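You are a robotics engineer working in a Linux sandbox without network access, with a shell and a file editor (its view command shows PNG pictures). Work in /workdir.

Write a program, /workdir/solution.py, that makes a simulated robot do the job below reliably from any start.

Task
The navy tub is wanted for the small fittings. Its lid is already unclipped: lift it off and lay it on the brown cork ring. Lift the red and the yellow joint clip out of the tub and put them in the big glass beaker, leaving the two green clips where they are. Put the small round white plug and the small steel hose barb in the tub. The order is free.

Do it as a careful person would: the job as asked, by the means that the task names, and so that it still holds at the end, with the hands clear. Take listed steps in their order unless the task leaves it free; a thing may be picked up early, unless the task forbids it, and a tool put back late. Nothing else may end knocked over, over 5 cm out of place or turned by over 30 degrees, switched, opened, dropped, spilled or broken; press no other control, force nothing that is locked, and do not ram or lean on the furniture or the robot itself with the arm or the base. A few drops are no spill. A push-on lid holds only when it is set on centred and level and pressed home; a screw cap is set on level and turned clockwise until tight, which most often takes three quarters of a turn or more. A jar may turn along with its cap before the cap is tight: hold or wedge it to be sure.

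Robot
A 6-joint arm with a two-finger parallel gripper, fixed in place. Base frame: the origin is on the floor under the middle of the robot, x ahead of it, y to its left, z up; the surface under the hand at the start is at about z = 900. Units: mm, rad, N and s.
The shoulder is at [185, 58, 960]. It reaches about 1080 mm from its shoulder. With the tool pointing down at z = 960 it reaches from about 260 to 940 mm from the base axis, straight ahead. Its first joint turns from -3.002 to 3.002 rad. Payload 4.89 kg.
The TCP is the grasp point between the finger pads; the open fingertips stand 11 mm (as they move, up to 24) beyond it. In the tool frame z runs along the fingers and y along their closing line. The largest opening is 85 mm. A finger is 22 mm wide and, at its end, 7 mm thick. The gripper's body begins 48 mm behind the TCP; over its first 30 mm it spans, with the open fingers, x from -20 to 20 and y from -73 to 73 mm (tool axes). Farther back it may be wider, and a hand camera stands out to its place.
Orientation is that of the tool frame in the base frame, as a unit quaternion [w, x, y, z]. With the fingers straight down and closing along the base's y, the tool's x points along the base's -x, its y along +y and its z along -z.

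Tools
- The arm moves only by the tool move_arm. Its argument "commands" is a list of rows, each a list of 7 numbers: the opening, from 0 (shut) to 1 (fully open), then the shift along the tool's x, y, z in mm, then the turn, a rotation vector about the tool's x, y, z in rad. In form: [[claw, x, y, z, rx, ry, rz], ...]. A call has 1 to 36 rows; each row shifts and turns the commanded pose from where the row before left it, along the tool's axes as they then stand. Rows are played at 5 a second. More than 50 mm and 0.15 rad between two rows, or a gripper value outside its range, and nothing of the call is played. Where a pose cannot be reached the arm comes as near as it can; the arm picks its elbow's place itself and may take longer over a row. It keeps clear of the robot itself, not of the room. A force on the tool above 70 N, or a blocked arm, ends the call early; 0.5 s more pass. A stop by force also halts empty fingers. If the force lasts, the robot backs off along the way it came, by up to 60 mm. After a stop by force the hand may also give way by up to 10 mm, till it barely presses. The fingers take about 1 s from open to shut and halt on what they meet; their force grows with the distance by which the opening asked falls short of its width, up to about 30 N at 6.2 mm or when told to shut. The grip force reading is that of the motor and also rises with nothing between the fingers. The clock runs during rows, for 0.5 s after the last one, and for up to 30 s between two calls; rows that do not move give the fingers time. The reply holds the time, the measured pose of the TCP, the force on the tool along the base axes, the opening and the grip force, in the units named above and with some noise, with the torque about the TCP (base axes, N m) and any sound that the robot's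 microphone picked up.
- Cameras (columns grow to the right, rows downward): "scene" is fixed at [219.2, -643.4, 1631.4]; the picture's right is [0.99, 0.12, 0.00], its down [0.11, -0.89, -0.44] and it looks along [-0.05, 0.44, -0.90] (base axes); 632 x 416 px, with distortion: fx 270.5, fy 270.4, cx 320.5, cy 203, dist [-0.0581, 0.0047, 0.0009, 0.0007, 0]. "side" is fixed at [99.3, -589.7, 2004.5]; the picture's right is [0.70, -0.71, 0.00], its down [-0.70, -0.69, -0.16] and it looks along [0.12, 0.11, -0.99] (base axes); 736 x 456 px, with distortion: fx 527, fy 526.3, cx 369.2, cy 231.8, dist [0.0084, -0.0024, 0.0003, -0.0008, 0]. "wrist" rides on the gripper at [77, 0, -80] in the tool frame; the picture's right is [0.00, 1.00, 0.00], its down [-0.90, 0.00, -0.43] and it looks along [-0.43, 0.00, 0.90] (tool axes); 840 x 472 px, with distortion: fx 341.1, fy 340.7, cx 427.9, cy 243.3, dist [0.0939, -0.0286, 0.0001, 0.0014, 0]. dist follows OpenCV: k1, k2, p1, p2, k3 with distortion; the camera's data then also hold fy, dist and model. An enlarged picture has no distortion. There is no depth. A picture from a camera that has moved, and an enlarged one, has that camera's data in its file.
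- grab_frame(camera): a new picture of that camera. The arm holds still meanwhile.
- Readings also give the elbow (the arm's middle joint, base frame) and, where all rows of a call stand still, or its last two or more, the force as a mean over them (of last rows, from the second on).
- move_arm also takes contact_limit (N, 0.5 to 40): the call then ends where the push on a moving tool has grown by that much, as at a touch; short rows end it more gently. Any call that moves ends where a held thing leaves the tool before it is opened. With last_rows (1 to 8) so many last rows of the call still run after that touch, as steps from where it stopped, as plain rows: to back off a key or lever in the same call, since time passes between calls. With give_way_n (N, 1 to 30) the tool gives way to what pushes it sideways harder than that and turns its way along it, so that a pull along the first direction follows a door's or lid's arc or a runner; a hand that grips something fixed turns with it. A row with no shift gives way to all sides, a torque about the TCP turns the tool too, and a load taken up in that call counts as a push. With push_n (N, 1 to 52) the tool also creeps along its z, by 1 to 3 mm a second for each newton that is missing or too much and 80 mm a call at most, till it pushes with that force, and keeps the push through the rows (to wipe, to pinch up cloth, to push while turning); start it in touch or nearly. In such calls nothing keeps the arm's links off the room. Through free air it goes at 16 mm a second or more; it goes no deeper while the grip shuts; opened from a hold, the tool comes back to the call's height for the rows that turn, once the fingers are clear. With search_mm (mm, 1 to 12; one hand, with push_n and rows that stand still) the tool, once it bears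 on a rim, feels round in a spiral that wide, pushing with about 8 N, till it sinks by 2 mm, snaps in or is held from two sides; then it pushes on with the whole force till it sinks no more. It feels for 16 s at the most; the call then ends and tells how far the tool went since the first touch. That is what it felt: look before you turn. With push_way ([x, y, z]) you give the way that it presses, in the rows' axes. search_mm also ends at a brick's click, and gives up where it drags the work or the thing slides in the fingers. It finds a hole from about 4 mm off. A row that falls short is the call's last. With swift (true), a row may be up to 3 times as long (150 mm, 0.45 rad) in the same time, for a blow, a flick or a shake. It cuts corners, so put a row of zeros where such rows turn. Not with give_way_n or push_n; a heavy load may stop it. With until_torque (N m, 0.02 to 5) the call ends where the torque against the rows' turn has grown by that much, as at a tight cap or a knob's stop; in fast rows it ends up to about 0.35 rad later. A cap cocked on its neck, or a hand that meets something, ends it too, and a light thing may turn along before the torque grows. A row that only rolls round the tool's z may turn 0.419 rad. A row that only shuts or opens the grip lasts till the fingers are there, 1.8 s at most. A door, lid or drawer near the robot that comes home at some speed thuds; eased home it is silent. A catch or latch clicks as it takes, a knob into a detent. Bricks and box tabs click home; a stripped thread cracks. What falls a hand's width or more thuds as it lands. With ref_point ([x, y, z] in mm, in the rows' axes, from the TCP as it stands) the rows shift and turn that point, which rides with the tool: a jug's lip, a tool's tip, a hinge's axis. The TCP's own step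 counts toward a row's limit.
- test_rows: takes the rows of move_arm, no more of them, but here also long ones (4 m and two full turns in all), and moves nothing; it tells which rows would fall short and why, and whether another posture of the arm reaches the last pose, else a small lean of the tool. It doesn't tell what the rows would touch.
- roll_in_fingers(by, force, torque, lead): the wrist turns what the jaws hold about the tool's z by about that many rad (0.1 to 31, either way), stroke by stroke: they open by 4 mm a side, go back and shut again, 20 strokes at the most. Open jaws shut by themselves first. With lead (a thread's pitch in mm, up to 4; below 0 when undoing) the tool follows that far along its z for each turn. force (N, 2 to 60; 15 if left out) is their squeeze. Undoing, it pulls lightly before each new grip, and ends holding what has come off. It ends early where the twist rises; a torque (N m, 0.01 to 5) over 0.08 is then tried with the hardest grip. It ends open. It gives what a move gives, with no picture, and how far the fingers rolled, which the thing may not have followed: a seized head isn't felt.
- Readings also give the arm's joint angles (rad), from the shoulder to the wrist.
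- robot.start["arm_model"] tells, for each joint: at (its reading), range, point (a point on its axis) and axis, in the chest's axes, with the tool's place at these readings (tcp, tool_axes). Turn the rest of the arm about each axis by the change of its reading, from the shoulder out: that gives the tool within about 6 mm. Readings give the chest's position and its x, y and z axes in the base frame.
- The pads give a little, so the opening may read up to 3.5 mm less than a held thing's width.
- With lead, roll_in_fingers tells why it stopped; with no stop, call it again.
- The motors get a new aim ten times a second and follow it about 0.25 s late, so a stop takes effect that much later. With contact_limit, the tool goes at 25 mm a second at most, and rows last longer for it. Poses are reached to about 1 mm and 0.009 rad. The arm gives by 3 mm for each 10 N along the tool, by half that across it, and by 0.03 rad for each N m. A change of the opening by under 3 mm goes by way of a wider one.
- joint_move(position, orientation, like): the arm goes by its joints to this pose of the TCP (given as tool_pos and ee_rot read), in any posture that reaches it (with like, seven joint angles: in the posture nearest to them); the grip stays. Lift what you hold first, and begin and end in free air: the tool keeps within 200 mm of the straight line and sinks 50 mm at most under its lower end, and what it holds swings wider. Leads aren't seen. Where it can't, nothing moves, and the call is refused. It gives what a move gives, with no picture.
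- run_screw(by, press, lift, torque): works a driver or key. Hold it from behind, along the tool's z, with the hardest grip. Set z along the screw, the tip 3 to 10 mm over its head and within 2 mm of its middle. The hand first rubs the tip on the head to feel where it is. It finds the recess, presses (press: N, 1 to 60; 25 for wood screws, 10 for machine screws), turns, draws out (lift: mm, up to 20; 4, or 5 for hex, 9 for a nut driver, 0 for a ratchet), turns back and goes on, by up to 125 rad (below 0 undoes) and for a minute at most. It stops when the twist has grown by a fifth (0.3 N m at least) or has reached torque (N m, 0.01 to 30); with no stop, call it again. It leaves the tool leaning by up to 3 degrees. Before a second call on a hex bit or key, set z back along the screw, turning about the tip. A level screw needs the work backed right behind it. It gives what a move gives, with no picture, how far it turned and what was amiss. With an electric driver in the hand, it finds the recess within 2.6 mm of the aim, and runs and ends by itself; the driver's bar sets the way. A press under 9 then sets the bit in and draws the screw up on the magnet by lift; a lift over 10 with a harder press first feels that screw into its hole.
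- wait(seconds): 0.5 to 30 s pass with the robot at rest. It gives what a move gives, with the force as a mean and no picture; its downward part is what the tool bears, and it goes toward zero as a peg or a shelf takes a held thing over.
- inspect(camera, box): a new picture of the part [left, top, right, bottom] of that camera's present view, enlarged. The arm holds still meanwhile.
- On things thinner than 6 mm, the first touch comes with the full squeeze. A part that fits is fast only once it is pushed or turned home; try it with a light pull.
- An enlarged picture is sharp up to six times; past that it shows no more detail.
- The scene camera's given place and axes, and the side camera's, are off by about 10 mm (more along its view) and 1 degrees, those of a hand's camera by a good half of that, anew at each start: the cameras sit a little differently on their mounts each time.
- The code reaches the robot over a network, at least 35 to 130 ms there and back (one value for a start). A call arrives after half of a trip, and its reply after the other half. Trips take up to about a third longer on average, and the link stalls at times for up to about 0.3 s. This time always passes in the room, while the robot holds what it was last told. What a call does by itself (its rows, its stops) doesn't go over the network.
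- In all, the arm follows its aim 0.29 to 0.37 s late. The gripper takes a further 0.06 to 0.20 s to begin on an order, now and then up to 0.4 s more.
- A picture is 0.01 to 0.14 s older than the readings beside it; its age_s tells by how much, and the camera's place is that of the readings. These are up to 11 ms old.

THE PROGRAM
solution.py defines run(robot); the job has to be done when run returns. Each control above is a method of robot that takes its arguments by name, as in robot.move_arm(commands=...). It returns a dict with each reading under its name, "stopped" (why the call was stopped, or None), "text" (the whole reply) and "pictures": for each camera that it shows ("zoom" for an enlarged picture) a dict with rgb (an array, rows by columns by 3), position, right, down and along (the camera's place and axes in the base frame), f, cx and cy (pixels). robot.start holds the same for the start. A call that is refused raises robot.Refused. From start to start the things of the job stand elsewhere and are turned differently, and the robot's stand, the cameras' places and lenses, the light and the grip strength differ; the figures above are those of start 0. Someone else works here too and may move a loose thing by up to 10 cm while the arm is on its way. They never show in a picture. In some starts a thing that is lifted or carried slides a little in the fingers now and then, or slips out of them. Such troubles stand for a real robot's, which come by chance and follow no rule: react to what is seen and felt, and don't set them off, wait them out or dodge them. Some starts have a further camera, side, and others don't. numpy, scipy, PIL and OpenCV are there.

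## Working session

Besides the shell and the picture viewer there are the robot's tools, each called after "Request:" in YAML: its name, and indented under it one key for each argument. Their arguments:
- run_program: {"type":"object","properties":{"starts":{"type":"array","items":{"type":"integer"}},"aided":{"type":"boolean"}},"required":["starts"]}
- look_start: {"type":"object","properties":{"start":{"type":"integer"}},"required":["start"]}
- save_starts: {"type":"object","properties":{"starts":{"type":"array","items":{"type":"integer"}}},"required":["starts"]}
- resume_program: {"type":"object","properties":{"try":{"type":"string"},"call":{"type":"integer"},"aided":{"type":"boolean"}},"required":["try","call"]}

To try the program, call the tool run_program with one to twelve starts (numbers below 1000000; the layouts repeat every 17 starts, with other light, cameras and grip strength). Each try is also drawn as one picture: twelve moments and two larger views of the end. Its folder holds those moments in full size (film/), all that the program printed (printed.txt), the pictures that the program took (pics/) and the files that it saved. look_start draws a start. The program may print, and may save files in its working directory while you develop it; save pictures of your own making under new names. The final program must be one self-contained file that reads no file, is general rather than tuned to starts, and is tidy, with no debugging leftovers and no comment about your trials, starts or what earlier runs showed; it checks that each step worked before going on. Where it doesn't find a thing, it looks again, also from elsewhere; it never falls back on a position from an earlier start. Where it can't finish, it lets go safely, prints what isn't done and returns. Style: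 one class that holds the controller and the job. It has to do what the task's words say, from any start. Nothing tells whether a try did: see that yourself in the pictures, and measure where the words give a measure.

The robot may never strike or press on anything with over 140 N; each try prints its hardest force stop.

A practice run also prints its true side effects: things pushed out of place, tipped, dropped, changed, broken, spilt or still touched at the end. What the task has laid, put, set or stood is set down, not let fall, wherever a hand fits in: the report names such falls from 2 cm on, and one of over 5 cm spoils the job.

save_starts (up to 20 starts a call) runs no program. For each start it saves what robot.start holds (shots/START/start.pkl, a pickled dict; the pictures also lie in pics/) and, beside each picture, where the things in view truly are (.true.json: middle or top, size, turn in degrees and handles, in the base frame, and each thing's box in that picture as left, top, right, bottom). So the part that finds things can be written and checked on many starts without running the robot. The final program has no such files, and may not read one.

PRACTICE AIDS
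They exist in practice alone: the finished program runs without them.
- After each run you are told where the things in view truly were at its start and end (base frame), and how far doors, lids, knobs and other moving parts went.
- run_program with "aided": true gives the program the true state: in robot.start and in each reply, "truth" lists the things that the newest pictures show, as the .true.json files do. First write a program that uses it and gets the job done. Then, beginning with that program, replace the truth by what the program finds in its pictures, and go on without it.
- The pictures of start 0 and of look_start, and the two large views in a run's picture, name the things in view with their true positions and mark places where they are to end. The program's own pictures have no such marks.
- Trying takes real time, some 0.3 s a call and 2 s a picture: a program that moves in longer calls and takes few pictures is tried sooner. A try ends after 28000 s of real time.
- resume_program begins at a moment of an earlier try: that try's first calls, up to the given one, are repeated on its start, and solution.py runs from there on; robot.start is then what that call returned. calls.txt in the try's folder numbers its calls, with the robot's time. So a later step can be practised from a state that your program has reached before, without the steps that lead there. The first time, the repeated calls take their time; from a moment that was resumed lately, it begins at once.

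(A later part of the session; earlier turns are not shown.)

```bash
cd /workdir; cat dev/p1_arm.py
```

```text
class Job:
    """The controller and the job.

    A pose is (position, rotation matrix).  The things are kept by name, as they were last seen.
    """

    def __init__(self, robot):
        self.robot = robot
        self.read(robot.start)
        self.aim = (self.pos, self.rot)
        self.opening = self.width
        self.things = {}
        self.done = set()
        self.covered = True
        self.site = None
        self.gear = np.zeros((0, 4))
        self.clutter = np.zeros((0, 2))
        self.load = NO_LOAD
        self.mount = np.zeros(6)
        self.calibrated = False
        self.camera = (robot.start["pictures"]["wrist"]["position"] - self.pos) @ self.rot
        model = robot.start["arm_model"]
        point, side = np.array(model["point"]), np.array(model["axis"][1])
        self.shoulder = np.array(robot.start["chest position"]) + point[0]
        self.side_step = (point[5] - point[0]) @ side
        self.upper_arm, self.forearm, self.wrist_link = (
            np.linalg.norm(np.cross(point[b] - point[a], side)) for a, b in ((1, 3), (3, 4), (4, 5)))
        self.hand_length = abs((np.array(model["tcp"]) - point[5]) @ np.array(model["axis"][6]))
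        self.joint_range = np.array(model["range"])

    # ------------------------------------------------------------------ the arm's shape

    def solve(self, pose, flipped):
        """Joint angles and balls (x, y, z, r) round the links, or None out of easy reach.

        With the wrist flipped, its first joint lies above a level tool instead of below it.
        """
        pos, rot = pose
        tool = rot[:, 2]
        centre = pos - tool * self.hand_length - self.shoulder
        distance = np.hypot(centre[0], centre[1])
        if distance < self.side_step + 40:
            return None
        q1 = bearing(centre) - np.arcsin(self.side_step / distance)
        out, left = heading(q1), heading(q1 + np.pi / 2)
        q5 = np.arccos(np.clip(tool @ left, -1, 1)) * (-1 if flipped else 1)
        if abs(np.sin(q5)) < 0.3:
            return None
        sink = (tool - left * (tool @ left)) / np.sin(q5)
        pitch = np.arctan2(-sink @ out, -sink[2])
        link = out * np.cos(pitch) - UP * np.sin(pitch)
        q6 = np.arctan2(np.cross(rot[:, 0], link) @ tool, -link @ rot[:, 0])
        wrist = centre - link * self.wrist_link
        a, b, x, z = self.upper_arm, self.forearm, wrist @ out, wrist[2]
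        bend = (x * x + z * z - a * a - b * b) / (2 * a * b)
        if abs(bend) > np.cos(0.3):
            return None
        q3 = np.arccos(bend)
        q2 = np.arctan2(x, z) - np.arctan2(b * np.sin(q3), a + b * bend)
        q4 = wrap(q2 + q3 - pitch - 1.8) + 1.8
        joints = np.array([wrap(q1), q2, 0.0, q3, q4, q5, q6])
        inside = np.abs(joints - self.joint_range.mean(1)) <= np.ptp(self.joint_range, axis=1) * 0.485
        if not inside.all() or joints[0] < MAST_STOP[int(x > 330)]:
            return None
        elbow = a * (out * np.sin(q2) + UP * np.cos(q2))
        corner = wrist - left * self.side_step
        links = np.vstack([np.linspace(centre, wrist - link * 20, 5),
                           np.linspace(wrist, corner - left * 15, 5), np.linspace(corner, elbow, 10)])
        links += self.shoulder
        if np.linalg.norm(links - HEAD[:3], axis=1).min() < HEAD[3]:
            return None
        return joints, np.column_stack([links, np.full(len(links), 44.0)])

    @staticmethod
    def hand_balls(width):
        """Balls round the fingers, the hand and its camera, in the tool frame."""
        half, tip = width / 2, tip_reach(width)
        swing = 0.7 - np.arcsin((half - 5.7) / 57.5) - 0.12
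        knuckle_y, knuckle_z = 30.6 + 31.7 * np.cos(swing), -83.5 + 31.7 * np.sin(swing)
        finger = [(7.5, half + 3.5, tip - 3.5, 3.7), (5.5, half + 7.5, tip - 13, 6), (5.5, half + 8, tip - 22, 6),
                  (5.5, half + 9, tip - 33, 6), (13, half + 8, tip - 44, 7), (7, half + 17, tip - 46, 7),
                  (7, half + 25.5, tip - 51, 7), (7, (half + 25.5 + knuckle_y) / 2, (tip - 51 + knuckle_z) / 2, 7),
                  (7, knuckle_y, knuckle_z, 7)]
        balls = [(x * i, y * j, z, r) for x, y, z, r in finger for i in (-1, 1) for j in (-1, 1)]
        balls += [(0, 0, -72, 24)] + [(0, 0, z, 39) for z in (-105, -130, -155, -185, -215, -245, -262)]
        balls += [(84, 0, -94, 26), (52, 0, -110, 16), (-50, 0, -100, 24)]
        return np.array(balls, float)

    def balls_at(self, pose, width):
        balls = np.vstack([self.hand_balls(width), self.load])
        return np.column_stack([balls[:, :3] @ pose[1].T + pose[0], balls[:, 3]])

    def clearance(self, poses, width, flipped, skip=(), wary=0.0):
        """The least gap between the robot with its load and the room over these poses.

        With wary, the beaker counts as that much wider, since someone may have moved it.
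        """
        balls = []
        for pose in poses:
            arm = self.solve(pose, flipped)
            if arm is None:
                return -1000.0
            balls += [arm[1], self.balls_at(pose, width)]
        balls = np.vstack(balls)
        points, gaps = balls[:, :3], [np.full(len(balls), 1000.0)]
        for name, thing in self.things.items():
            if name not in skip:
                if name == "beaker":
                    thing = dict(thing, size=np.add(thing["size"], (wary + 4, wary + 4, wary + 4, 0)))
                gaps.append(gap_to(thing, points, hollow=name == "tub"))
        if len(self.gear):
            gaps.append((np.linalg.norm(points[:, None] - self.gear[:, :3], axis=2) - self.gear[:, 3]).min(1))
        return float((np.min(gaps, axis=0) - balls[:, 3]).min())

    def upright(self, pos, swing=0.0):
        """The pose at pos with the fingers down, leaning only as far as the reach needs.

        With no swing about the vertical, the camera is on the robot's side.
        """
        radial = bearing(pos - self.shoulder)
        yaw = radial + swing
        rot = np.column_stack([-heading(yaw), heading(yaw + np.pi / 2), -UP])
        for lean in np.radians(np.arange(0, 45, 2)):
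            for axis in (radial - np.pi / 2, radial + np.pi):
                pose = (np.array(pos, float), turn(heading(axis), lean) @ rot)
                arm = self.solve(pose, False)
                if arm is not None and arm[0][3] > 0.45:
                    return pose
        raise Trouble("a place is out of reach")

    # ------------------------------------------------------------------ moving

    def read(self, reply):
        w, x, y, z = reply["ee_rot"]
        self.pos = np.array(reply["tool_pos"], float)
        self.rot = Rotation.from_quat([x, y, z, w]).as_matrix()
        self.width = reply["grip_width"]
        self.flipped = reply["joint angles"][5] < 0
        return reply

    @staticmethod
    def between(a, b, share):
        swing = Rotation.from_matrix(a[1].T @ b[1]).as_rotvec()
        return a[0] + (b[0] - a[0]) * share, a[1] @ turn(swing, share)

    def sample(self, way, step, ease=False):
        """Poses along the way, at most step apart; with ease, closer together at its ends."""
        lengths = [max(np.linalg.norm(b[0] - a[0]), 320 * Rotation.from_matrix(a[1].T @ b[1]).magnitude(), 1e-6)
                   for a, b in zip(way, way[1:])]
        marks = np.concatenate([[0], np.cumsum(lengths)])
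        count = int(np.ceil(marks[-1] / step))
        strides = [0.3, 0.7] + [1] * max(count - 2, 0) + [0.6, 0.3, 0.1] if ease else [1] * count
        poses = []
        for s in np.cumsum(strides) / np.sum(strides) * marks[-1]:
            i = min(np.searchsorted(marks, s), len(lengths)) - 1
            poses.append(self.between(way[i], way[i + 1], (s - marks[i]) / lengths[i]))
        return poses

    def play(self, poses, **limits):
        """Plays one row for each pose.  Returns why the arm stopped early, or None."""
        for first in range(0, len(poses), 36):
            rows = []
            for pos, rot in poses[first:first + 36]:
                shift = self.aim[1].T @ (pos - self.aim[0])
                swing = Rotation.from_matrix(self.aim[1].T @ rot).as_rotvec()
                rows.append([float(v) for v in (min(self.opening / FULL_OPEN, 1.0), *shift, *swing)])
                self.aim = (pos, rot)
            reply = self.read(self.robot.move_arm(commands=rows, **limits))
            stopped = reply["stopped"]
            if stopped or "out of reach" in reply["text"] or np.linalg.norm(self.pos - self.aim[0]) > 8:
                self.aim = (self.pos, self.rot)
                return stopped or "the arm fell short"
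        return None

    def move(self, *way, step=40.0):
        stopped = self.play(self.sample([self.aim, *way], step, ease=True))
        if stopped:
            raise Trouble(stopped)

    def feel(self, *way, step=5.0, force=3.0):
        """Moves slowly and stops at a touch.  Returns how much of the way is left."""
        self.play(self.sample([self.aim, *way], step), contact_limit=force)
        return float(np.linalg.norm(way[-1][0] - self.aim[0]))

    def grip(self, opening):
        self.opening = float(np.clip(opening, 0, FULL_OPEN))
        self.play([self.aim])

    def shifted(self, shift):
        return self.aim[0] + shift, self.aim[1]

    def route(self, goal):
        """The way to goal with the best clearance, and that clearance.

        Ways are tried at several heights, straight or by the tub's front right corner,
        where the hose overhead is highest.
        """
        start, width = self.aim, max(self.width, self.opening)
        ends = [self.solve(pose, self.flipped) for pose in (start, goal)]
        middle, half = self.between(start, goal, 0.5)
        options = []
        for via in (middle, self.on_bench(GATE)):
            for height in BENCH + np.array([90.0, 140.0, 185.0]):
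                pos, rot = at_height(via, max(height, via[2])), half
                if not self.flipped and all(ends):
                    try:
                        rot = self.upright(pos)[1]
                    except Trouble:
                        continue
                    roll = (ends[0][0][6] + ends[1][0][6]) / 2 - self.solve((pos, rot), False)[0][6]
                    rot = rot @ turn(UP, roll)
                first, last = ((at_height(p, max(p[2], height)), r) for p, r in (start, goal))
                for way in ([(pos, rot), goal], [first, (pos, rot), goal], [(pos, rot), last, goal],
                            [first, (pos, rot), last, goal]):
                    length = sum(np.linalg.norm(b[0] - a[0]) for a, b in zip([start] + way, way))
                    options.append((length + height, way))
        best = (-np.inf, [goal], -np.inf)
        for _, way in sorted(options, key=lambda option: option[0]):
            poses, awkward = self.sample([start] + way, 30.0), 0
            while not ends[0] and awkward < len(poses) - 1 and not self.solve(poses[awkward], self.flipped):
                awkward += 1
            gap = self.clearance(poses[awkward:], width, self.flipped)
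            score = min(gap, 18.0) - 3 * awkward
            if score > best[0] - 4:
                score += 4 * (self.clearance(poses[awkward:], width, self.flipped, wary=100.0) > min(gap, 8.0) - 1)
            if score > best[0] + 0.5:
                best = (score, way, gap)
            if score >= 22:
                break
        return best[1:]

    def travel(self, goal, step=40.0):
        way, gap = self.route(goal)
        here = self.clearance([self.aim], max(self.width, self.opening), self.flipped)
        if gap < np.clip(here - 1, -30, 0):
            raise Trouble("there is no free way")
        self.move(*way, step=step)

    def open_air(self, flipped):
        """A pose high over the bench's front, where the wrist has room to turn over."""
        yaw = bearing(self.on_bench(GATE) - self.shoulder)
        if not flipped:
            return self.upright(at_height(self.shoulder + heading(yaw) * 420, BENCH + 300))
        edge = at_height(self.shoulder + heading(yaw) * 560, BENCH + 260)
        return self.pinch_pose(edge, yaw, (0, 0, 1), np.radians(25), PINCH_OPEN)

    def take_posture(self, flipped):
        """Flips the wrist over or back, by the joints and in the open."""
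        if self.flipped == flipped:
            return
        self.travel(self.open_air(self.flipped))
        pose = self.open_air(flipped)
        x, y, z, w = Rotation.from_matrix(pose[1]).as_quat()
        stopped = self.read(self.robot.joint_move(
            position=pose[0].tolist(), orientation=[float(v) for v in (w, x, y, z)],
            like=self.solve(pose, flipped)[0].tolist()))["stopped"]
        self.aim = (self.pos, self.rot) if stopped else pose
        if stopped or self.flipped != flipped:
            raise Trouble("the wrist did not turn over")
```

```bash
cd /workdir; cat dev/p2_see.py
```

```text
    # ------------------------------------------------------------------ pictures

    def view_of(self, picture, on_hand=True):
        """A view: the picture, its camera's corrected pose, and where the fingers hide the room."""
        rot = np.column_stack([picture["right"], picture["down"], picture["along"]])
        pos = np.array(picture["position"], float)
        rgb = cv2.GaussianBlur(picture["rgb"].astype(np.float32), (0, 0), 0.7)
        view = {"rgb": rgb, "pos": pos, "rot": rot, "given": (pos, rot), "hand": (self.pos, self.rot),
                "centre": np.array([picture["cx"], picture["cy"]]), "dist": picture.get("dist", np.zeros(5)),
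                "focal": np.array([picture["f"], picture.get("fy", picture["f"])])}
        hidden = np.zeros(rgb.shape[:2], np.uint8)
        if on_hand:
            view = self.remount(view, self.mount)
            balls = self.balls_at(view["hand"], self.width)
            depths = (balls[:, :3] - view["pos"]) @ view["rot"][:, 2]
            for pixel, radius, depth in zip(project(view, balls[:, :3]), balls[:, 3], depths):
                if depth > 25 and radius < 20:
                    size = int((radius + 4) * view["focal"][0] / depth)
                    cv2.circle(hidden, tuple(int(v) for v in pixel), size, 1, -1)
        view["blind"] = np.where(hidden, np.nan, 0).astype(np.float32)
        grey = rgb.mean(2)
        closed = cv2.morphologyEx(grey, cv2.MORPH_CLOSE, disc(5))
        view["dark lines"] = cv2.GaussianBlur(100 * (closed - grey) / (closed + 30), (0, 0), 1.0) + view["blind"]
        view["not navy"] = 100 * (rgb[..., 0] - rgb[..., 2]) / (rgb[..., 0] + rgb[..., 2] + 30) + view["blind"]
        view["not cork"] = 40 * np.log(rgb[..., 1:].mean(2) + 8) + view["blind"]
        return view

    def look(self, at=None):
        """A new view from the hand; with at, enlarged round that point."""
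        view = self.view_of(self.robot.grab_frame(camera="wrist")["pictures"]["wrist"])
        if at is None:
            return view
        height, width = view["blind"].shape
        u, v = np.clip(np.nan_to_num(project(view, at)), (140, 80), (width - 141, height - 81)).astype(int).tolist()
        reply = self.robot.inspect(camera="wrist", box=[u - 140, v - 80, u + 140, v + 80])
        return self.view_of(reply["pictures"]["zoom"])

    @staticmethod
    def remount(view, mount):
        """The view with its camera off the given place by mount: a shift and a turn in the tool's axes."""
        axes, (pos, rot) = view["hand"][1], view["given"]
        return dict(view, pos=pos + axes @ mount[:3], rot=turn(axes @ mount[3:], 1.0) @ rot)

    @staticmethod
    def fit(trace, guess, spread, reaches, kernel=STEP):
        """Moves a model till its outline lies on edges in the pictures.

        trace(params) gives for each picture an image, a view, outline points and points just
        outside them.  Returns the params, and the edge's strength at each outline point in sight.
        """
        def search(params, reach):
            steps = np.arange(-2 * reach - len(kernel) // 2, 2 * reach + len(kernel) // 2 + 1) / 2
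            found = []
            for image, view, points, outer in trace(params):
                pixels = project(view, points)
                along = np.gradient(pixels, axis=0)
                normals = np.column_stack([along[:, 1], -along[:, 0]]) / (np.hypot(*along.T)[:, None] + 1e-9)
                normals *= np.sign(((project(view, outer) - pixels) * normals).sum(1))[:, None]
                profile = read_off(image, pixels[:, None] + normals[:, None] * steps[:, None])
                rise = np.lib.stride_tricks.sliding_window_view(profile, len(kernel), axis=1) @ kernel
                seen = np.isfinite(rise[:, 2 * reach])
                rise = np.nan_to_num(rise, nan=-1e3)
                offsets = rise.argmax(1) / 2 - reach
                found.append(np.column_stack([pixels + normals * offsets[:, None], normals, rise.max(1), seen]))
            return np.vstack(found)

        params, spread = np.array(guess, float), np.array(spread, float)
        for reach in reaches:
            found = search(params, reach)
            use = (found[:, 5] > 0) & (found[:, 4] > 2)
            if use.sum() < 12:
                break
            edges = found[use]
            weights = np.minimum(edges[:, 4] / np.median(edges[:, 4]), 1.0)

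            def misfit(p, scale=0.5 + reach * 0.15):
                pixels = np.vstack([project(view, points) for _, view, points, _ in trace(p)])[use]
                off = np.nan_to_num(((pixels - edges[:, :2]) * edges[:, 2:4]).sum(1)) / scale
                return np.concatenate([weights * np.sign(off) * np.sqrt(np.log1p(off ** 2)), (p - guess) / spread])

            params = optimize.least_squares(misfit, params, x_scale=spread, max_nfev=12).x
        found = search(params, 2)
        return params, found[found[:, 5] > 0, 4]

    def calibrate(self, views, things=()):
        """Finds how the camera sits on the hand, and returns the views corrected for it.

        The open fingers stay put in all the views, and the things stay put on the bench.
        """
        backdrop = np.max([view["rgb"].mean(2) for view in views], axis=0)
        place = np.mean([(view["given"][0] - view["hand"][0]) @ view["hand"][1] for view in views], axis=0)
        axes = Rotation.from_matrix([view["hand"][1].T @ view["given"][1] for view in views]).mean().as_matrix()
        on_hand = dict(views[0], hand=(np.zeros(3), np.eye(3)), given=(place, axes))
        fingers = [(np.linspace(a, b, count) * (1, side, 1), np.multiply(out, (1, side, 1)))
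                   for a, b, out, count in FINGER_EDGES for side in (1, -1)]

        def trace(params):
            mount, places = params[:6], params[6:].reshape(-1, 3)
            parts = [(backdrop, self.remount(on_hand, mount), points, points + out) for points, out in fingers]
            return parts + [part for thing, place in zip(things, places) for view in views
                            for part in self.contours(placed(thing, place), self.remount(view, mount))]

        guess = np.concatenate([self.mount * bool(things)] + [[*thing["pos"][:2], thing["yaw"]] for thing in things])
        params, strength = self.fit(trace, guess, [5.0] * 3 + [0.008] * 3 + [20, 20, 0.2] * len(things),
                                    (16, 8, 4, 2) if things else (45, 25, 10, 4, 2))
        if np.mean(strength > 6) < 0.6:
            raise Trouble("the camera does not show the fingers where they should be")
        self.mount = params[:6]
        return [self.remount(view, self.mount) for view in views]

    # ------------------------------------------------------------------ finding the big things

    @staticmethod
    def contours(thing, view):
        """Where a view should show a big thing's edges: image, view, points, and points just outside."""
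        size = thing["size"]
        if size == BEAKER:
            circles = [(outline((r, r, r, 0), count), thing["pos"] + UP * z) for r, z, count in BEAKER_LINES]
            return [(view["dark lines"], view, middle + circle, middle + circle * 1.1) for circle, middle in circles]
        points = outline(size, 100) @ turn(UP, thing["yaw"]).T + thing["pos"]
        normals = np.cross(np.roll(points, -1, axis=0) - np.roll(points, 1, axis=0), UP)
        far = ((view["pos"] - points) * normals).sum(1) < 0
        points[far, 2] += size[3]
        if size == TUB:  # its foot is lost in its reflection
            normals[~far] = np.nan
        if size == LID:  # its back edge is lost against the tub
            normals[(points - thing["pos"]) @ heading(thing["yaw"]) > LID[1] - 25] = np.nan
        return [(view["not cork" if size == RING else "not navy"], view, points, points + normals * 0.1)]

    def refine(self, views, thing):
        """The thing fitted to the edges in the views, with the share of its outline that shows."""
        def trace(place):
            return [part for view in views for part in self.contours(placed(thing, place), view)]

        scale = max(view["focal"][0] / np.linalg.norm(thing["pos"] - view["pos"]) for view in views)
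        kernel, least = (LINE, 4) if thing["size"] == BEAKER else (STEP, 6)
        place, strength = self.fit(trace, [*thing["pos"][:2], thing["yaw"]], [20, 20, 0.2],
                                   [max(int(mm * scale), 2) for mm in (14, 7, 3, 1.5)], kernel)
        return dict(placed(thing, place), share=np.sum(strength > least) / max(len(strength), 40))

    @staticmethod
    def coloured(views, thing, colour):
        """The share of a band round the thing's top that shows its colour."""
        band = outline(np.subtract(thing["size"], 10), 40) @ turn(UP, thing["yaw"]).T
        band += thing["pos"] + UP * thing["size"][3]
        tint = np.concatenate([read_off(tinted(view, colour) + view["blind"], project(view, band)) for view in views])
        return np.sum(tint > 0.5) / max(np.isfinite(tint).sum(), 15)

    def search_box(self, views, colour, thing, reach, avoid=None):
        """The thing shifted, and turned by up to 45 degrees, to where a patch of its colour fits it best."""
        size = thing["size"]
        grid, cells = plan_grid(thing["pos"] + UP * size[3], reach + 130, 5.0), plan_grid(np.zeros(3), 150, 5.0)
        plan = sum(np.nan_to_num(lay_flat(view, tinted(view, colour), grid) - 0.3) for view in views)
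        if avoid is not None:
            plan[gap_aside(avoid, grid) < 0] = 0
        allowed, best = np.linalg.norm(grid[..., :2] - thing["pos"][:2], axis=2) <= reach, (-np.inf, thing)
        for yaw in thing["yaw"] + np.radians([0] if size[2] == size[0] else range(-45, 46, 5)):
            gap = gap_aside(thing_at(np.zeros(3), size, yaw), cells)
            inside = (gap < 0) & (gap > (-24 if size == RING else -np.inf))
            score = np.where(allowed, mean_under(plan, inside) - mean_under(plan, (gap > 4) & (gap < 24)), -np.inf)
            if score.max() > best[0]:
                best = (score.max(), thing_at(peak(grid, score) - UP * size[3], size, yaw))
        return best[1]

    def find_navy(self, views, thing, reach, avoid=None):
        """The lid or the tub round its former place, or None."""
        found = self.refine(views, thing)
        for swing in (0, np.pi / 2):
            if found["share"] < 0.75:
                start = self.search_box(views, "navy", dict(thing, yaw=thing["yaw"] + swing), reach, avoid)
                found = max(found, self.refine(views, start), key=lambda fitted: fitted["share"])
        return found if found["share"] > 0.5 else None

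    def find_ring(self, views, near, reach):
        """The cork ring within reach of a place, or None."""
        start = thing_at(at_height(near, BENCH), RING)
        fits = [self.refine(views, guess) for guess in (start, self.search_box(views, "cork", start, reach))]
        found = max(fits, key=lambda fitted: fitted["share"])
        return found if found["share"] > 0.35 and self.coloured(views, found, "cork") > 0.65 else None

    def find_beaker(self, views, near, reach):
        """The beaker within reach of a place, by the thin dark circles of its rim and foot, or None."""
        grid, radii, score = plan_grid(at_height(near, BENCH), reach + 60, 2.5), plan_radii(60, 2.5), 0
        for view in views:
            circles = 0
            for radius, height, _ in BEAKER_LINES:
                plan = lay_flat(view, np.clip(view["dark lines"] - 2, 0, 10), grid + UP * height)
                off = abs(radii - radius)
                circles = circles + mean_under(plan, off < 2) - mean_under(plan, abs(off - 8) < 2)
            score = score + cv2.dilate(circles, np.ones((3, 3)))
        score[np.linalg.norm(grid[..., :2] - near[:2], axis=2) > reach] = -np.inf
        for name in {"lid", "tub", "ring"} & set(self.things):
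            score[gap_aside(self.things[name], grid) < 25] = -np.inf
        found = self.refine(views, thing_at(peak(grid, score), BEAKER))
        return found if found["share"] > 0.5 else None

    # ------------------------------------------------------------------ finding the small things

    @staticmethod
    def find_clips(view, colour, grid, allowed):
        """The places of the clips of one colour that lie on the allowed part of a grid of 1 mm."""
        plan = (lay_flat(view, tinted(view, colour), grid + UP * CLIP[3] * 0.72) > 0.5) & allowed
        places = []
        for _ in range(2 if colour == "green clip" else 1):
            near = np.linalg.norm(grid - peak(grid, mean_under(plan, disc(20))), axis=2) < 26
            if (plan & near).sum() > 70:
                middle, _ = cv2.minEnclosingCircle(grid[plan & near][:, :2].astype(np.float32))
                places.append(at_height(middle, grid[0, 0, 2]))
            plan &= ~near
        return places

    @staticmethod
    def find_fittings(view, grid, allowed):
        """How well, and where, the plug and the barb show on the allowed part of a grid of 0.5 mm.

        The plug is a smooth disc with a sharp far edge; the barb is full of glints and dark lines.
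        """
        clips = cv2.dilate(sum(tinted(view, colour) for colour in (*CLIPS, "green clip")), disc(7))
        image = np.where(clips > 0, np.nan, np.log(view["rgb"].mean(2) + 30))
        dy, dx = np.gradient(cv2.GaussianBlur(lay_flat(view, image, grid + UP * 18), (0, 0), 0.8), 0.5)
        slope = np.nan_to_num(dx + 1j * dy)
        lines, busy = slope ** 2 / (abs(slope) ** 2 + 0.03 ** 2), abs(slope) ** 2 / (abs(slope) ** 2 + 0.12 ** 2)
        cells, radii = plan_grid(np.zeros(3), 22, 0.5), plan_radii(22, 0.5)
        away = (grid.mean((0, 1)) - view["pos"]) * (1, 1, 0)
        rim = (abs(radii - PLUG[0]) < 0.8) & (cells @ unit(away) > -5)
        ways = rim * np.exp(2j * np.arctan2(cells[..., 1], cells[..., 0])) / rim.sum()
        inner = mean_under(busy, radii < 8)
        navy = mean_under(lay_flat(view, view["not navy"], grid + UP * 18) < -15, radii < 8)
        scores = {"plug": correlate(lines.real, ways.real) + correlate(lines.imag, ways.imag) - inner / 2 - navy,
                  "barb": 1.2 * (inner - mean_under(busy, (radii > 16) & (radii < 22)))}
        return {name: ((score * allowed).max(), peak(grid, score * allowed)) for name, score in scores.items()}

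    def open_to(self, view, grid):
        """Where on a grid the view is near enough to see small things, and no big thing is in its way."""
        rays = view["pos"] - grid
        clear = np.linalg.norm(rays, axis=2) < 750
        for thing in (self.things[name] for name in ("lid", "tub", "ring")):
            for height in thing["pos"][2] + np.array([0, 0.5, 1]) * thing["size"][3]:
                crossing = grid + rays * ((height - grid[..., 2]) / rays[..., 2])[..., None]
                clear &= (gap_aside(thing, crossing) > 8) | (grid[..., 2] > BENCH + RING[3])
        return clear

    def map_bench(self, views):
        """Notes where small things may lie on the bench or the lid, best first, and all else as clutter.

        What lies there shows sharp edges from every side, which glare and reflections do not.
        """
        grid, lid = self.on_bench(plan_grid(np.array([-280.0, -130.0, 10.0]), 460, 2.0)[:, 70:-70]), self.things["lid"]
        grid[gap_aside(lid, grid) < 0, 2] = lid["pos"][2] + LID[3] + 10
        maps = []
        for view in views:
            levels = np.log(view["rgb"] + 40)
            levels -= cv2.GaussianBlur(levels, (0, 0), 4)
            slope = np.sqrt((cv2.Sobel(levels, -1, 1, 0) ** 2 + cv2.Sobel(levels, -1, 0, 1) ** 2).mean(2)) / 8
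            images = (cv2.GaussianBlur(slope, (0, 0), 1.5), cv2.dilate(sum(tinted(view, c) for c in CLIPS), disc(3)))
            maps.append(np.where(self.open_to(view, grid), [lay_flat(view, image, grid) for image in images], np.nan))
        sightings = np.isfinite(maps).sum(0)[0]
        known = (sightings > 1) & (abs(gap_aside(lid, grid)) > 10) & (gap_aside(self.things["beaker"], grid) > 4)
        edges = np.where(known, np.clip((np.fmin.reduce(maps)[0] - 0.007) / 0.014, 0, 1), 0).astype(np.float32)
        self.clutter = grid[::3, ::3][cv2.erode(edges, disc(3))[::3, ::3] > 0.9][:, :2]
        edges -= cv2.morphologyEx(cv2.dilate(edges, disc(1)), cv2.MORPH_OPEN, np.ones((45, 1))).clip(0, edges)
        radii = plan_radii(44, 2.0)
        crowding = cv2.dilate(mean_under(np.maximum(edges, 0.25 * ~known), disc(4)), np.uint8((radii > 32) & (radii < 40)))
        score = mean_under(edges, radii < 15) - crowding / 2 - mean_under(edges, (radii > 24) & (radii < 40))
        score += 2 * mean_under(known & (np.nansum(maps, axis=0)[1] > 0.6 * sightings), radii < 18)
        self.things = {name: thing for name, thing in self.things.items() if not name.startswith("spot")}
        for number in range(6):
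            if score.max() > 0.15:
                place = peak(grid, score)
                self.things[f"spot {number}"] = dict(thing_at(place - UP * 10, SPOT), score=score.max())
                self.clutter = self.clutter[np.linalg.norm(self.clutter - place[:2], axis=1) > 30]
                score[np.linalg.norm(grid - place, axis=2) < 32] = 0
```

```bash
cd /workdir; cat dev/p3_job.py; cat dev/p9_tail.py
```

```text
    # ------------------------------------------------------------------ looking round

    def on_bench(self, offsets):
        """The points that lie so far behind the tub's first place, left of it, and over the bench."""
        return self.site["pos"] + np.asarray(offsets, float) @ turn(UP, self.site["yaw"]).T

    def need(self, name, found):
        """Keeps a thing that was looked for.  Returns how far it is from where it was thought to be."""
        if found is None:
            raise Trouble(f"the {name} is not in sight")
        former, self.things[name] = self.things.get(name, found), found
        if name == "lid" and self.covered:
            self.things["tub"] = thing_at(at_height(found["pos"] + heading(found["yaw"]) * LID_SHIFT, BENCH),
                                          TUB, found["yaw"])
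        return apart(former["pos"], found["pos"])

    def place_gear(self):
        self.site = self.things["tub"]
        balls = np.vstack([np.linspace(a, b, 6) for chain in GEAR for a, b in zip(chain, chain[1:])])
        self.gear = np.column_stack([self.on_bench(balls[:, :3]), balls[:, 3]])

    def find_site(self):
        """Finds the lid roughly with all the cameras, taking the hand aside till it shows."""
        pictures = self.robot.start["pictures"]
        for aside in (0.0, -0.8, 0.8, 0.0):
            views = [self.view_of(picture, name == "wrist") for name, picture in pictures.items()]
            patch = thing_at(at_height(self.shoulder + (600, 0, 0), BENCH + TUB[3]), (90, 90, 90, LID[3]))
            pos = self.search_box(views, "navy", patch, 850)["pos"]
            lid = self.search_box(views, "navy", thing_at(pos, LID, bearing(pos - self.shoulder)), 60)
            if max(self.coloured([view], lid, "navy") for view in views) > 0.6:
                self.need("lid", lid)
                return self.place_gear()
            self.move(self.upright(at_height(self.shoulder + heading(aside) * 380, BENCH + 300)))
            pictures = {name: self.robot.grab_frame(camera=name)["pictures"][name] for name in pictures}
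        raise Trouble("the tub is not in sight")

    def tour(self, number):
        """Views over the bench from several stations, which shift from one tour to the next."""
        self.take_posture(False)
        self.opening = FULL_OPEN
        views = []
        for *place, facing in STATIONS:
            pos = self.on_bench(place + heading(2.4 * number) * min(number, 2) * 20)
            swing = self.site["yaw"] + facing + 0.15 * np.sin(2 * number) - bearing(pos - self.shoulder)
            try:
                self.travel(self.upright(pos, swing))
                views.append(self.look())
            except Trouble as trouble:
                print(f"A viewpoint is left out: {trouble}.")
        if len(views) < 2:
            raise Trouble("the bench cannot be looked over")
        return views

    def take_stock(self, number):
        """Finds the big things anew, and the small ones that lie about."""
        if self.site is None:
            self.find_site()
        views, front = self.tour(number), self.on_bench((-350, -130, 0))
        if not self.calibrated:
            views = self.calibrate(views)
            views = self.calibrate(views, (self.search_box(views, "navy", self.things["lid"], 150),
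                                           self.search_box(views, "cork", thing_at(front, RING), 480)))
        if self.covered:
            self.need("lid", self.find_navy(views, self.things["lid"], 150))
            self.need("ring", self.find_ring(views, front, 480))
        else:
            self.check_lid(views)
        if not self.calibrated:
            self.calibrated = True
            self.place_gear()
        self.need("beaker", self.find_beaker(views, front, 480))
        self.map_bench(views)

    def check_lid(self, views):
        """Finds the lid that has left the tub, level on the ring or else on the bench."""
        fits = [self.find_navy(views, dict(self.things["lid"], pos=at_height(self.things["ring"]["pos"], height)),
                               reach, self.things["tub"]) for height, reach in ((BENCH + RING[3], 60), (BENCH, 300))]
        lid = max(filter(None, fits), key=lambda fitted: fitted["share"], default=None)
        self.need("lid", lid)
        if lid["pos"][2] > BENCH and apart(lid["pos"], self.things["ring"]["pos"]) < RING[0] - 15:
            self.done.add("lid")

    def look_down(self, point, heights):
        """Brings the camera straight over a point, from whichever side has room, and looks closely."""
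        poses = []
        for height in heights:
            for swing in (0.0, 0.8, -0.8, 1.6, -1.6):
                rot = self.upright(point + UP * height, swing)[1]
                poses.append((point + UP * (height - self.camera[2]) - rot @ self.camera, rot))
        self.opening = FULL_OPEN
        self.travel(max(poses, key=lambda pose: min(self.clearance([pose], FULL_OPEN, False), 15)))
        return self.look(point + UP * 10)

    def look_in_tub(self):
        """Finds the tub and what lies in it."""
        self.opening = FULL_OPEN
        self.things = {name: thing for name, thing in self.things.items()
                       if name in BIG or gap_aside(self.things["tub"], thing["pos"]) > 0}
        for _ in range(3):
            tub = self.things["tub"]
            pos = tub["pos"] + UP * 100 - heading(tub["yaw"] + np.pi / 2) * 15
            self.travel(self.upright(pos, tub["yaw"] - bearing(pos - self.shoulder)))
            view = self.look()
            if self.need("tub", self.find_navy([view], tub, 120, self.things["lid"])) < 15:
                break
        tub = self.things["tub"]
        grid = plan_grid(tub["pos"] + UP * TUB_FLOOR, 135, 1.0)
        for colour in (*CLIPS, "green clip"):
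            for number, place in enumerate(self.find_clips(view, colour, grid, gap_aside(tub, grid) < 0)):
                self.things[colour + " too" * number] = thing_at(place, CLIP)
        grid = plan_grid(tub["pos"] + UP * TUB_FLOOR, 135, 0.5)
        for name, (score, place) in self.find_fittings(view, grid, gap_aside(tub, grid) < -12).items():
            if score > SURE:
                self.things[name] = thing_at(place, SPOT)
                self.done.add(name)

    def look_in_beaker(self):
        """Ticks off the clips that lie in the beaker."""
        view = self.look_down(self.things["beaker"]["pos"], (BEAKER[3] + 70,))
        grid = plan_grid(self.things["beaker"]["pos"] + UP * 3, 70, 1.0)
        inside = gap_aside(self.things["beaker"], grid) < 0
        self.done.update(name for name in CLIPS if self.find_clips(view, name, grid, inside))

    def identify(self, spot):
        """Looks closely at a spot, and gives it its name if it is a thing of the job.  Returns that, or None."""
        view = self.look_down(self.things[spot]["pos"], (150, 110, 80))
        pos = self.things.pop(spot)["pos"]
        found = [(1.0, name, thing_at(place, CLIP)) for name in CLIPS
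                 for place in self.find_clips(view, name, plan_grid(pos, 60, 1.0), plan_radii(60, 1.0) < 35)]
        fittings = self.find_fittings(view, plan_grid(pos, 50, 0.5), plan_radii(50, 0.5) < 22)
        found += [(score, name, thing_at(place, FITTINGS[name])) for name, (score, place) in fittings.items()]
        score, name, thing = max(found, key=lambda entry: entry[0])
        if score < SURE or name in self.done:
            self.clutter = np.vstack([self.clutter, pos[:2]])
            return None
        self.things[name] = thing
        return name

    # ------------------------------------------------------------------ the lid

    @staticmethod
    def pinch_pose(edge, yaw, hold, pitch, width, gap=0.0):
        """The pose with the lower pad gap under the point edge of a lid that points along yaw.

        hold is (place along the edge, skew of the fingers, side of the camera).
        """
        _, skew, side = hold
        along, across = heading(yaw + skew), heading(yaw + skew + np.pi / 2) * side
        rot = turn(heading(yaw + np.pi / 2), pitch) @ np.column_stack([across, UP * side, along])
        return edge - rot[:, 2] * (tip_reach(width) - PINCH_DEPTH) + rot[:, 1] * side * (width / 2 - gap), rot

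    def lifting_poses(self, lid, hold, pitch):
        """Poses to hover, slide over the edge, close in, tilt the lid, and raise it."""
        yaw, back = lid["yaw"], heading(lid["yaw"] + hold[1])
        edge = lid["pos"] - heading(yaw) * LID[1] + heading(yaw + np.pi / 2) * hold[0]
        rise = 15 + 160 * (pitch - np.radians(23))
        tilt = np.arcsin(rise / 150)
        return [self.pinch_pose(edge + shift, yaw, hold, angle, width, gap) for shift, angle, width, gap in (
            (UP * 90 - back * 25, np.radians(35), PINCH_OPEN, 6), (UP * 8 - back * 24, pitch, PINCH_OPEN, 6),
            (UP * 0, pitch, PINCH_OPEN, 6), (UP * 0, pitch, 15, 0), (UP * rise, tilt + 0.02, 9, 0),
            (UP * (rise + 50), tilt, LID[3], 0))]

    def laying_poses(self, middle, yaw, hold, pitch):
        """Poses to hover, touch the ring's far rim, lower the loose lid flat, and draw back."""
        back, left = heading(yaw), heading(yaw + np.pi / 2)
        ring = self.things["ring"]
        reach = RING[0] - 4 + (ring["pos"] - middle) @ back
        pivot = at_height(middle, BENCH + RING[3]) + back * reach + left * hold[0]
        tilt = np.radians(14)

        def edge(angle):
            return pivot - (back * np.cos(angle) - UP * np.sin(angle)) * (LID[1] + reach)

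        away = -heading(yaw + hold[1])
        return [self.pinch_pose(point, yaw, hold, angle, width, gap) for point, angle, width, gap in (
            (edge(tilt) + UP * 60, tilt, LID[3], 0), (edge(tilt), tilt, LID[3], 0), (edge(tilt), tilt, 16, 0),
            (edge(tilt / 2), (tilt + pitch) / 2, 16, 0), (edge(tilt / 2), (tilt + pitch) / 2, 24, 0),
            (edge(0), pitch, 24, 0), (edge(0), pitch, 24, 4), (edge(0) + away * 24, pitch, 24, 4),
            (edge(0) + away * 30 + UP * 90, pitch, 24, 4))]

    def clutter_gap(self, pose, width):
        """How far the hand stays from the low things on the bench that are no part of the job."""
        if not len(self.clutter):
            return np.inf
        balls = self.balls_at(pose, width)
        aside = np.linalg.norm(balls[:, None, :2] - self.clutter, axis=2).min(1)
        return (np.maximum(aside, balls[:, 2] - BENCH - 20) - balls[:, 3]).min()

    def low_gap(self, pose, width):
        """A measure of the room under a hand that is level and low over the bench."""
        balls = self.balls_at(pose, width)
        return min((balls[:, 2] - balls[:, 3]).min() - BENCH + 8, max(self.clutter_gap(pose, width) + 4, 2.5))

    def plan_lifting(self):
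        """Where to pinch the lid's overhanging edge, and how steeply, so that all stays clear."""
        best = (-np.inf, None, None, -np.inf)
        for along in (0, -15, 15, -30, 30, -45, 45, -60, 60, -72, 72):
            skews = np.radians([0, 12, 24]) * -np.sign(along or 1)
            for skew, side, pitch in product(skews, (1, -1), np.radians([23, 29, 36])):
                cost = abs(along) * 0.06 + abs(skew) * 4 + (pitch - 0.4) * 35 + (side < 0) * 0.2
                if 15 - cost > best[0]:
                    poses = self.lifting_poses(self.things["lid"], (along, skew, side), pitch)
                    gap = min(self.clearance(poses[:3], PINCH_OPEN, True, ("lid", "tub")), 15,
                              self.clearance(poses[3:], 10, True, ("lid", "tub")), self.low_gap(poses[2], PINCH_OPEN))
                    if gap - cost > best[0]:
                        best = (gap - cost, (along, skew, side), pitch, gap)
        if best[3] < 2:
            raise Trouble("the lid's edge is hemmed in")
        return best[1:3]

    def plan_laying(self, hold, present):
        """Where, which way round and how steeply to lay the lid so that all stays clear."""
        ring, best = self.things["ring"], (-np.inf, None, -np.inf)
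        others = [(outline(thing["size"], 60) @ turn(UP, thing["yaw"]).T + thing["pos"], 1 if name in BIG else 0.4)
                  for name, thing in self.things.items() if name != "ring"]
        load, self.load = self.load, NO_LOAD
        for swing in np.radians(sorted(range(-75, 76, 5), key=abs)):
            yaw = present + swing
            for shift in [np.zeros(3)] + [heading(a) * r for r in (8, 16) for a in np.arange(8) * np.pi / 4 + yaw]:
                lid = thing_at(at_height(ring["pos"] + shift, BENCH + RING[3]), LID, yaw)
                room = min([gap_aside(lid, points).min() * weight for points, weight in others] + [16])
                for pitch in np.radians([29, 36]):
                    cost = abs(swing) * 3 + np.linalg.norm(shift) * 0.45 + (pitch - 0.5) * 15
                    if room - cost > best[0]:
                        poses = self.laying_poses(lid["pos"], yaw, hold, pitch)
                        gap = min(self.clearance(poses[:2] + poses[6:], 24, True, ("ring",)), room,
                                  self.low_gap(poses[6], 24))
                        if gap - cost > best[0] and self.reachable(poses[0], poses[6]):
                            best = (gap - cost, (lid, poses), gap)
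        self.load = load
        if best[2] < -5:
            raise Trouble("there is no room for the lid on the ring")
        return best[1]

    def reachable(self, *poses):
        """Whether the flipped wrist keeps clear of the robot's own shoulder and upper arm."""
        for pose in poses:
            arm = self.solve(pose, True)
            if arm is None:
                return False
            joints, links = arm
            out, left = heading(joints[0]), heading(joints[0] + np.pi / 2)
            root = self.shoulder + left * self.side_step
            body = np.vstack([np.linspace(root, root + 300 * (out * np.sin(joints[1]) + UP * np.cos(joints[1])), 7),
                              self.shoulder, self.shoulder - UP * 80])
            wrist = np.vstack([links[:5, :3], pose[0] - pose[1][:, 2] * (self.hand_length + 20)])
            if np.linalg.norm(wrist[:, None] - body, axis=2).min() < 135:
                return False
        return True

    def ring_has_moved(self, found):
        if found is None or apart(found["pos"], self.things["ring"]["pos"]) < 12:
            return False
        self.things["ring"] = found
        return True

    def lift_lid(self):
        """Pinches the lid's edge and raises it.  Returns the hold and the poses that led there."""
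        self.opening = PINCH_OPEN
        self.take_posture(True)
        for _ in range(4):
            hold, pitch = self.plan_lifting()
            self.travel(self.lifting_poses(self.things["lid"], hold, pitch)[0])
            views = [self.look()]
            shift = self.need("lid", self.find_navy(views, self.things["lid"], 120))
            if not self.ring_has_moved(self.find_ring(views, self.things["ring"]["pos"], 110)) and shift < 10:
                break
        else:
            raise Trouble("the lid does not stay in one place")
        poses = hover, before, around, closed, tilted, raised = self.lifting_poses(self.things["lid"], hold, pitch)
        self.move(self.between(self.aim, before, 0.6), step=25)
        if self.feel(before, around) > 4:
            self.move(before, hover, step=12)
            raise Trouble("the hand met something on its way to the lid's edge")
        self.opening = 15
        self.move(closed, step=5)
        self.opening = 0
        self.move(tilted, raised, step=22)
        if not 3 < self.width < 10:
            raise Trouble("the lid is not in the fingers")
        flat = self.pinch_pose(np.array([-LID[1], hold[0], 0]), 0.0, hold, 0.0, LID[3])
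        rim = (outline(LID, 28) + UP * 3 - flat[0]) @ flat[1]
        self.load = np.column_stack([rim, np.full(len(rim), 4.0)])
        return hold, poses

    def lay_lid(self, hold, yaw):
        """Brings the lid down on the ring and slips the fingers off it."""
        for number in range(5):
            lid, (hover, touch, loose, half, looser, flat, free, back, clear) = self.plan_laying(hold, yaw)
            self.travel((hover[0] + (UP * 30 - heading(lid["yaw"]) * 50) * (number % 2), hover[1]), step=25)
            found = self.find_ring([self.look()], self.things["ring"]["pos"], 120)
            if found is None or self.ring_has_moved(found):
                continue
            self.check_hold("lid")
            self.move(hover, self.between(hover, touch, 0.7), step=15)
            self.feel(touch, step=4)
            found = self.refine([self.look()], self.things["ring"])
            if number > 0 or (found["share"] > 0.3 and apart(found["pos"], self.things["ring"]["pos"]) < 15):
                break
            self.move(hover, step=15)
        else:
            raise Trouble("the ring is not in sight")
        self.load, self.things["lid"] = NO_LOAD, lid
        self.opening = 16
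        self.move(loose, half, step=14)
        self.opening = 24
        self.move(looser, flat, free, step=14)
        self.move(back, step=8)
        self.move(clear, step=25)

    def move_lid(self):
        """Takes the lid to the ring; where that fails, it goes back on the tub."""
        hold, (hover, before, around, closed, tilted, raised) = self.lift_lid()
        lid, self.covered = self.things.pop("lid"), False
        try:
            self.lay_lid(hold, lid["yaw"])
        except Trouble:
            if self.holding():
                self.travel(raised, step=25)
                self.move(tilted, step=12)
                self.load, self.covered = NO_LOAD, True
                for self.opening, pose in ((15, closed), (PINCH_OPEN, around), (PINCH_OPEN, before)):
                    self.move(pose, step=8)
                self.move(hover, step=20)
            raise
        finally:
            self.things.setdefault("lid", lid)

    # ------------------------------------------------------------------ the small things

    @staticmethod
    def over(pose, distance=66.0):
        """The pose from which the hand comes straight along its fingers to this one."""
        return pose[0] - pose[1][:, 2] * distance, pose[1]

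    def grounded(self, point, rot, widths, floor):
        """The pose with point on the tool's axis and the fingertips just clear of the floor."""
        tips = np.array([(x, y * (w / 2 + 7), tip_reach(w)) for w in widths for x in (-11, 11) for y in (-1, 1)])
        depth = (point[2] + (tips @ rot[2]).min() - floor - 2.5) / -rot[2, 2]
        return point + rot[:, 2] * depth, rot

    def plan_grasp(self, name):
        """The pose and opening that take a small thing with the most room round the fingers."""
        thing, best = self.things[name], (-np.inf, None, None, -np.inf)
        middle, width = thing["pos"] + UP * thing["size"][3] / 2, 2 * thing["size"][0]
        for swing, tilt in product(np.radians(sorted(range(-120, 121, 15), key=abs)), (0.0, 0.3, -0.3, 0.6, -0.6)):
            rot = self.upright(middle + UP * 15, swing)[1] @ turn([0, 1, 0], tilt)
            for spare in (22, 16, 10):
                cost = abs(swing) + abs(tilt) * 12 + abs(rot[2, 1]) * 15 - spare * 0.25
                if 8 - cost > best[0]:
                    pose = self.grounded(middle, rot, (width, width + spare), thing["pos"][2])
                    way = [self.over(pose, distance) for distance in (0, 15, 40, 66)]
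                    gap = min(self.clearance(way, width + spare, False, (name,)), 8,
                              max(self.clutter_gap(pose, width + spare), -2))
                    if gap - cost > best[0]:
                        best = (gap - cost, pose, width + spare, gap)
        if best[3] < -3:
            raise Trouble(f"the {name} is hemmed in")
        return best[1:3]

    def holding(self):
        if len(self.load):
            self.grip(0)
            if self.width < 3:
                self.load = NO_LOAD
        return len(self.load) > 0

    def check_hold(self, name):
        if self.width < 3:
            raise Trouble(f"the {name} is not in the fingers")

    def pick(self, name):
        """Takes a small thing up.  Returns the pose in which it was gripped."""
        pose, self.opening = self.plan_grasp(name)
        self.travel(self.over(pose))
        pos = self.things[name]["pos"]
        if name in CLIPS:
            places = self.find_clips(self.look(), name, plan_grid(pos, 70, 1.0), plan_radii(70, 1.0) < 45)
            if not places or apart(places[0], pos) > 10:
                raise Trouble(f"the {name} is not where it was")
            pose = (pose[0] + places[0] - pos, pose[1])
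        self.move(self.over(pose, 50), step=15)
        if self.feel(pose) > 5:
            self.move(self.over(pose), step=15)
            raise Trouble(f"the fingers met something on their way down to the {name}")
        self.grip(0)
        del self.things[name]
        self.load = np.array([[0, 0, (pos + UP * 12 - self.pos) @ self.rot[:, 2], 14.0]])
        self.move(self.over(pose), step=15)
        self.check_hold(name)
        return pose

    def release(self, spare):
        self.grip(self.width + spare)
        self.load = NO_LOAD

    def set_down(self, pose):
        """From over this pose, stands the held thing on the floor there and draws back."""
        self.move(self.over(pose, 45), step=15)
        self.feel(self.over(pose, 12), self.over(pose, -4), step=3)
        self.release(12)
        self.move(self.over(pose), step=12)

    def put_in_beaker(self, name):
        """Lets the clip go as deep in the beaker as the hand fits."""
        balls = self.hand_balls(self.width + 6)
        wide = balls[np.hypot(balls[:, 0], balls[:, 1]) + balls[:, 3] > BEAKER_BORE - 2]
        lowest = (wide[:, 2] + wide[:, 3]).max() + 2

        def over_rim(height):
            return self.upright(self.things["beaker"]["pos"] + UP * (BEAKER[3] + height))

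        def find():
            return self.find_beaker([self.look()], self.things["beaker"]["pos"], 130)

        found = self.things["beaker"]
        for _ in range(5):
            self.travel(over_rim(65 if found else 130), step=30)
            found = find()
            if found is None or self.need("beaker", found) > 8:
                continue
            self.check_hold(name)
            above = over_rim(65)
            self.move(above, over_rim(48), step=15)
            if self.feel(over_rim(lowest)) < 12:
                found = find()
                if found and self.need("beaker", found) < 10:
                    self.release(6)
                    self.play([self.aim] * 2)
                    return self.move(above, step=12)
            self.move(above, step=15)
        raise Trouble("the hand does not get into the beaker")

    def free_spot(self):
        """The pose that stands the held thing on the tub's floor with the most room."""
        tub, best = self.things["tub"], (-np.inf, None)
        floor = tub["pos"][2] + TUB_FLOOR
        for x, y, swing in product(range(-40, 41, 10), range(-60, 61, 10), np.radians([0, 40, -40])):
            spot = at_height(tub["pos"] + turn(UP, tub["yaw"]) @ (x, y, 0), floor + 12)
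            cost = np.hypot(x, y) * 0.04 + x * 0.02 + abs(swing) * 2
            if 15 - cost > best[0]:
                pose = self.grounded(spot, self.upright(spot + UP * 12, swing)[1], (self.width,), floor)
                gap = min(self.clearance([self.over(pose, d) for d in (0, 25, 66)], self.width + 12, False), 15)
                if gap - cost > best[0]:
                    best = (gap - cost, pose)
        return best[1]

    def put_in_tub(self, name):
        pose = self.free_spot()
        self.travel(self.over(pose), step=30)
        if self.need("tub", self.find_navy([self.look()], self.things["tub"], 120, self.things["lid"])) > 10:
            raise Trouble("the tub is not where it was")
        self.check_hold(name)
        self.set_down(pose)

    def carry(self, name):
        """Takes a small thing to its place and looks for it there; where that fails, it goes back."""
        put, check = ((self.put_in_beaker, self.look_in_beaker) if name in CLIPS else
                      (self.put_in_tub, self.look_in_tub))
        pose = self.pick(name)
        try:
            put(name)
        except Trouble:
            if self.holding():
                self.travel(self.over(pose), step=30)
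                self.set_down(pose)
            raise
        check()

    # ------------------------------------------------------------------ the job

    def move_clip(self, name):
        self.look_in_tub()
        if name in self.things:
            self.carry(name)
        else:
            self.look_in_beaker()

    def clear_spot(self, spot):
        name = self.identify(spot)
        if name:
            self.carry(name)

    def work(self, number):
        """One round: looks the bench over, and tries each step that can be done now."""
        self.take_stock(number)
        if self.covered:
            return self.move_lid()
        for name in CLIPS:
            if name not in self.done:
                self.attempt(self.move_clip, name)
        self.look_in_tub()
        for spot in [name for name in self.things if name.startswith("spot")]:
            if not self.done.issuperset((*CLIPS, *FITTINGS)):
                self.attempt(self.clear_spot, spot)

    def let_go(self):
        """Lowers whatever is still held onto what is below it, and frees the hand."""
        if self.holding():
            start = self.aim
            self.feel((at_height(start[0], BENCH), start[1]))
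            self.release(20)
            self.move(self.over(self.aim, 30), self.over(start, 30), step=15)

    def attempt(self, step, *arguments):
        try:
            step(*arguments)
        except (Trouble, self.robot.Refused) as trouble:
            print(f"Trouble: {trouble}.")
            if step != self.let_go:
                self.attempt(self.let_go)

    def withdraw(self):
        if self.site is not None:
            self.travel(self.open_air(self.flipped))

    def do(self):
        """Works in rounds till all is done, or till several rounds in a row have brought nothing."""
        number = idle = 0
        while len(self.done) < len(STEPS) and idle < 6:
            before = len(self.done)
            self.attempt(self.work, number)
            number, idle = number + 1, 0 if len(self.done) > before else idle + 1
        self.attempt(self.withdraw)
        left = [text for name, text in STEPS.items() if name not in self.done]
        print("Not done: " + "; ".join(left) + "." if left else "The job is done.")


def run(robot):
    Job(robot).do()
```

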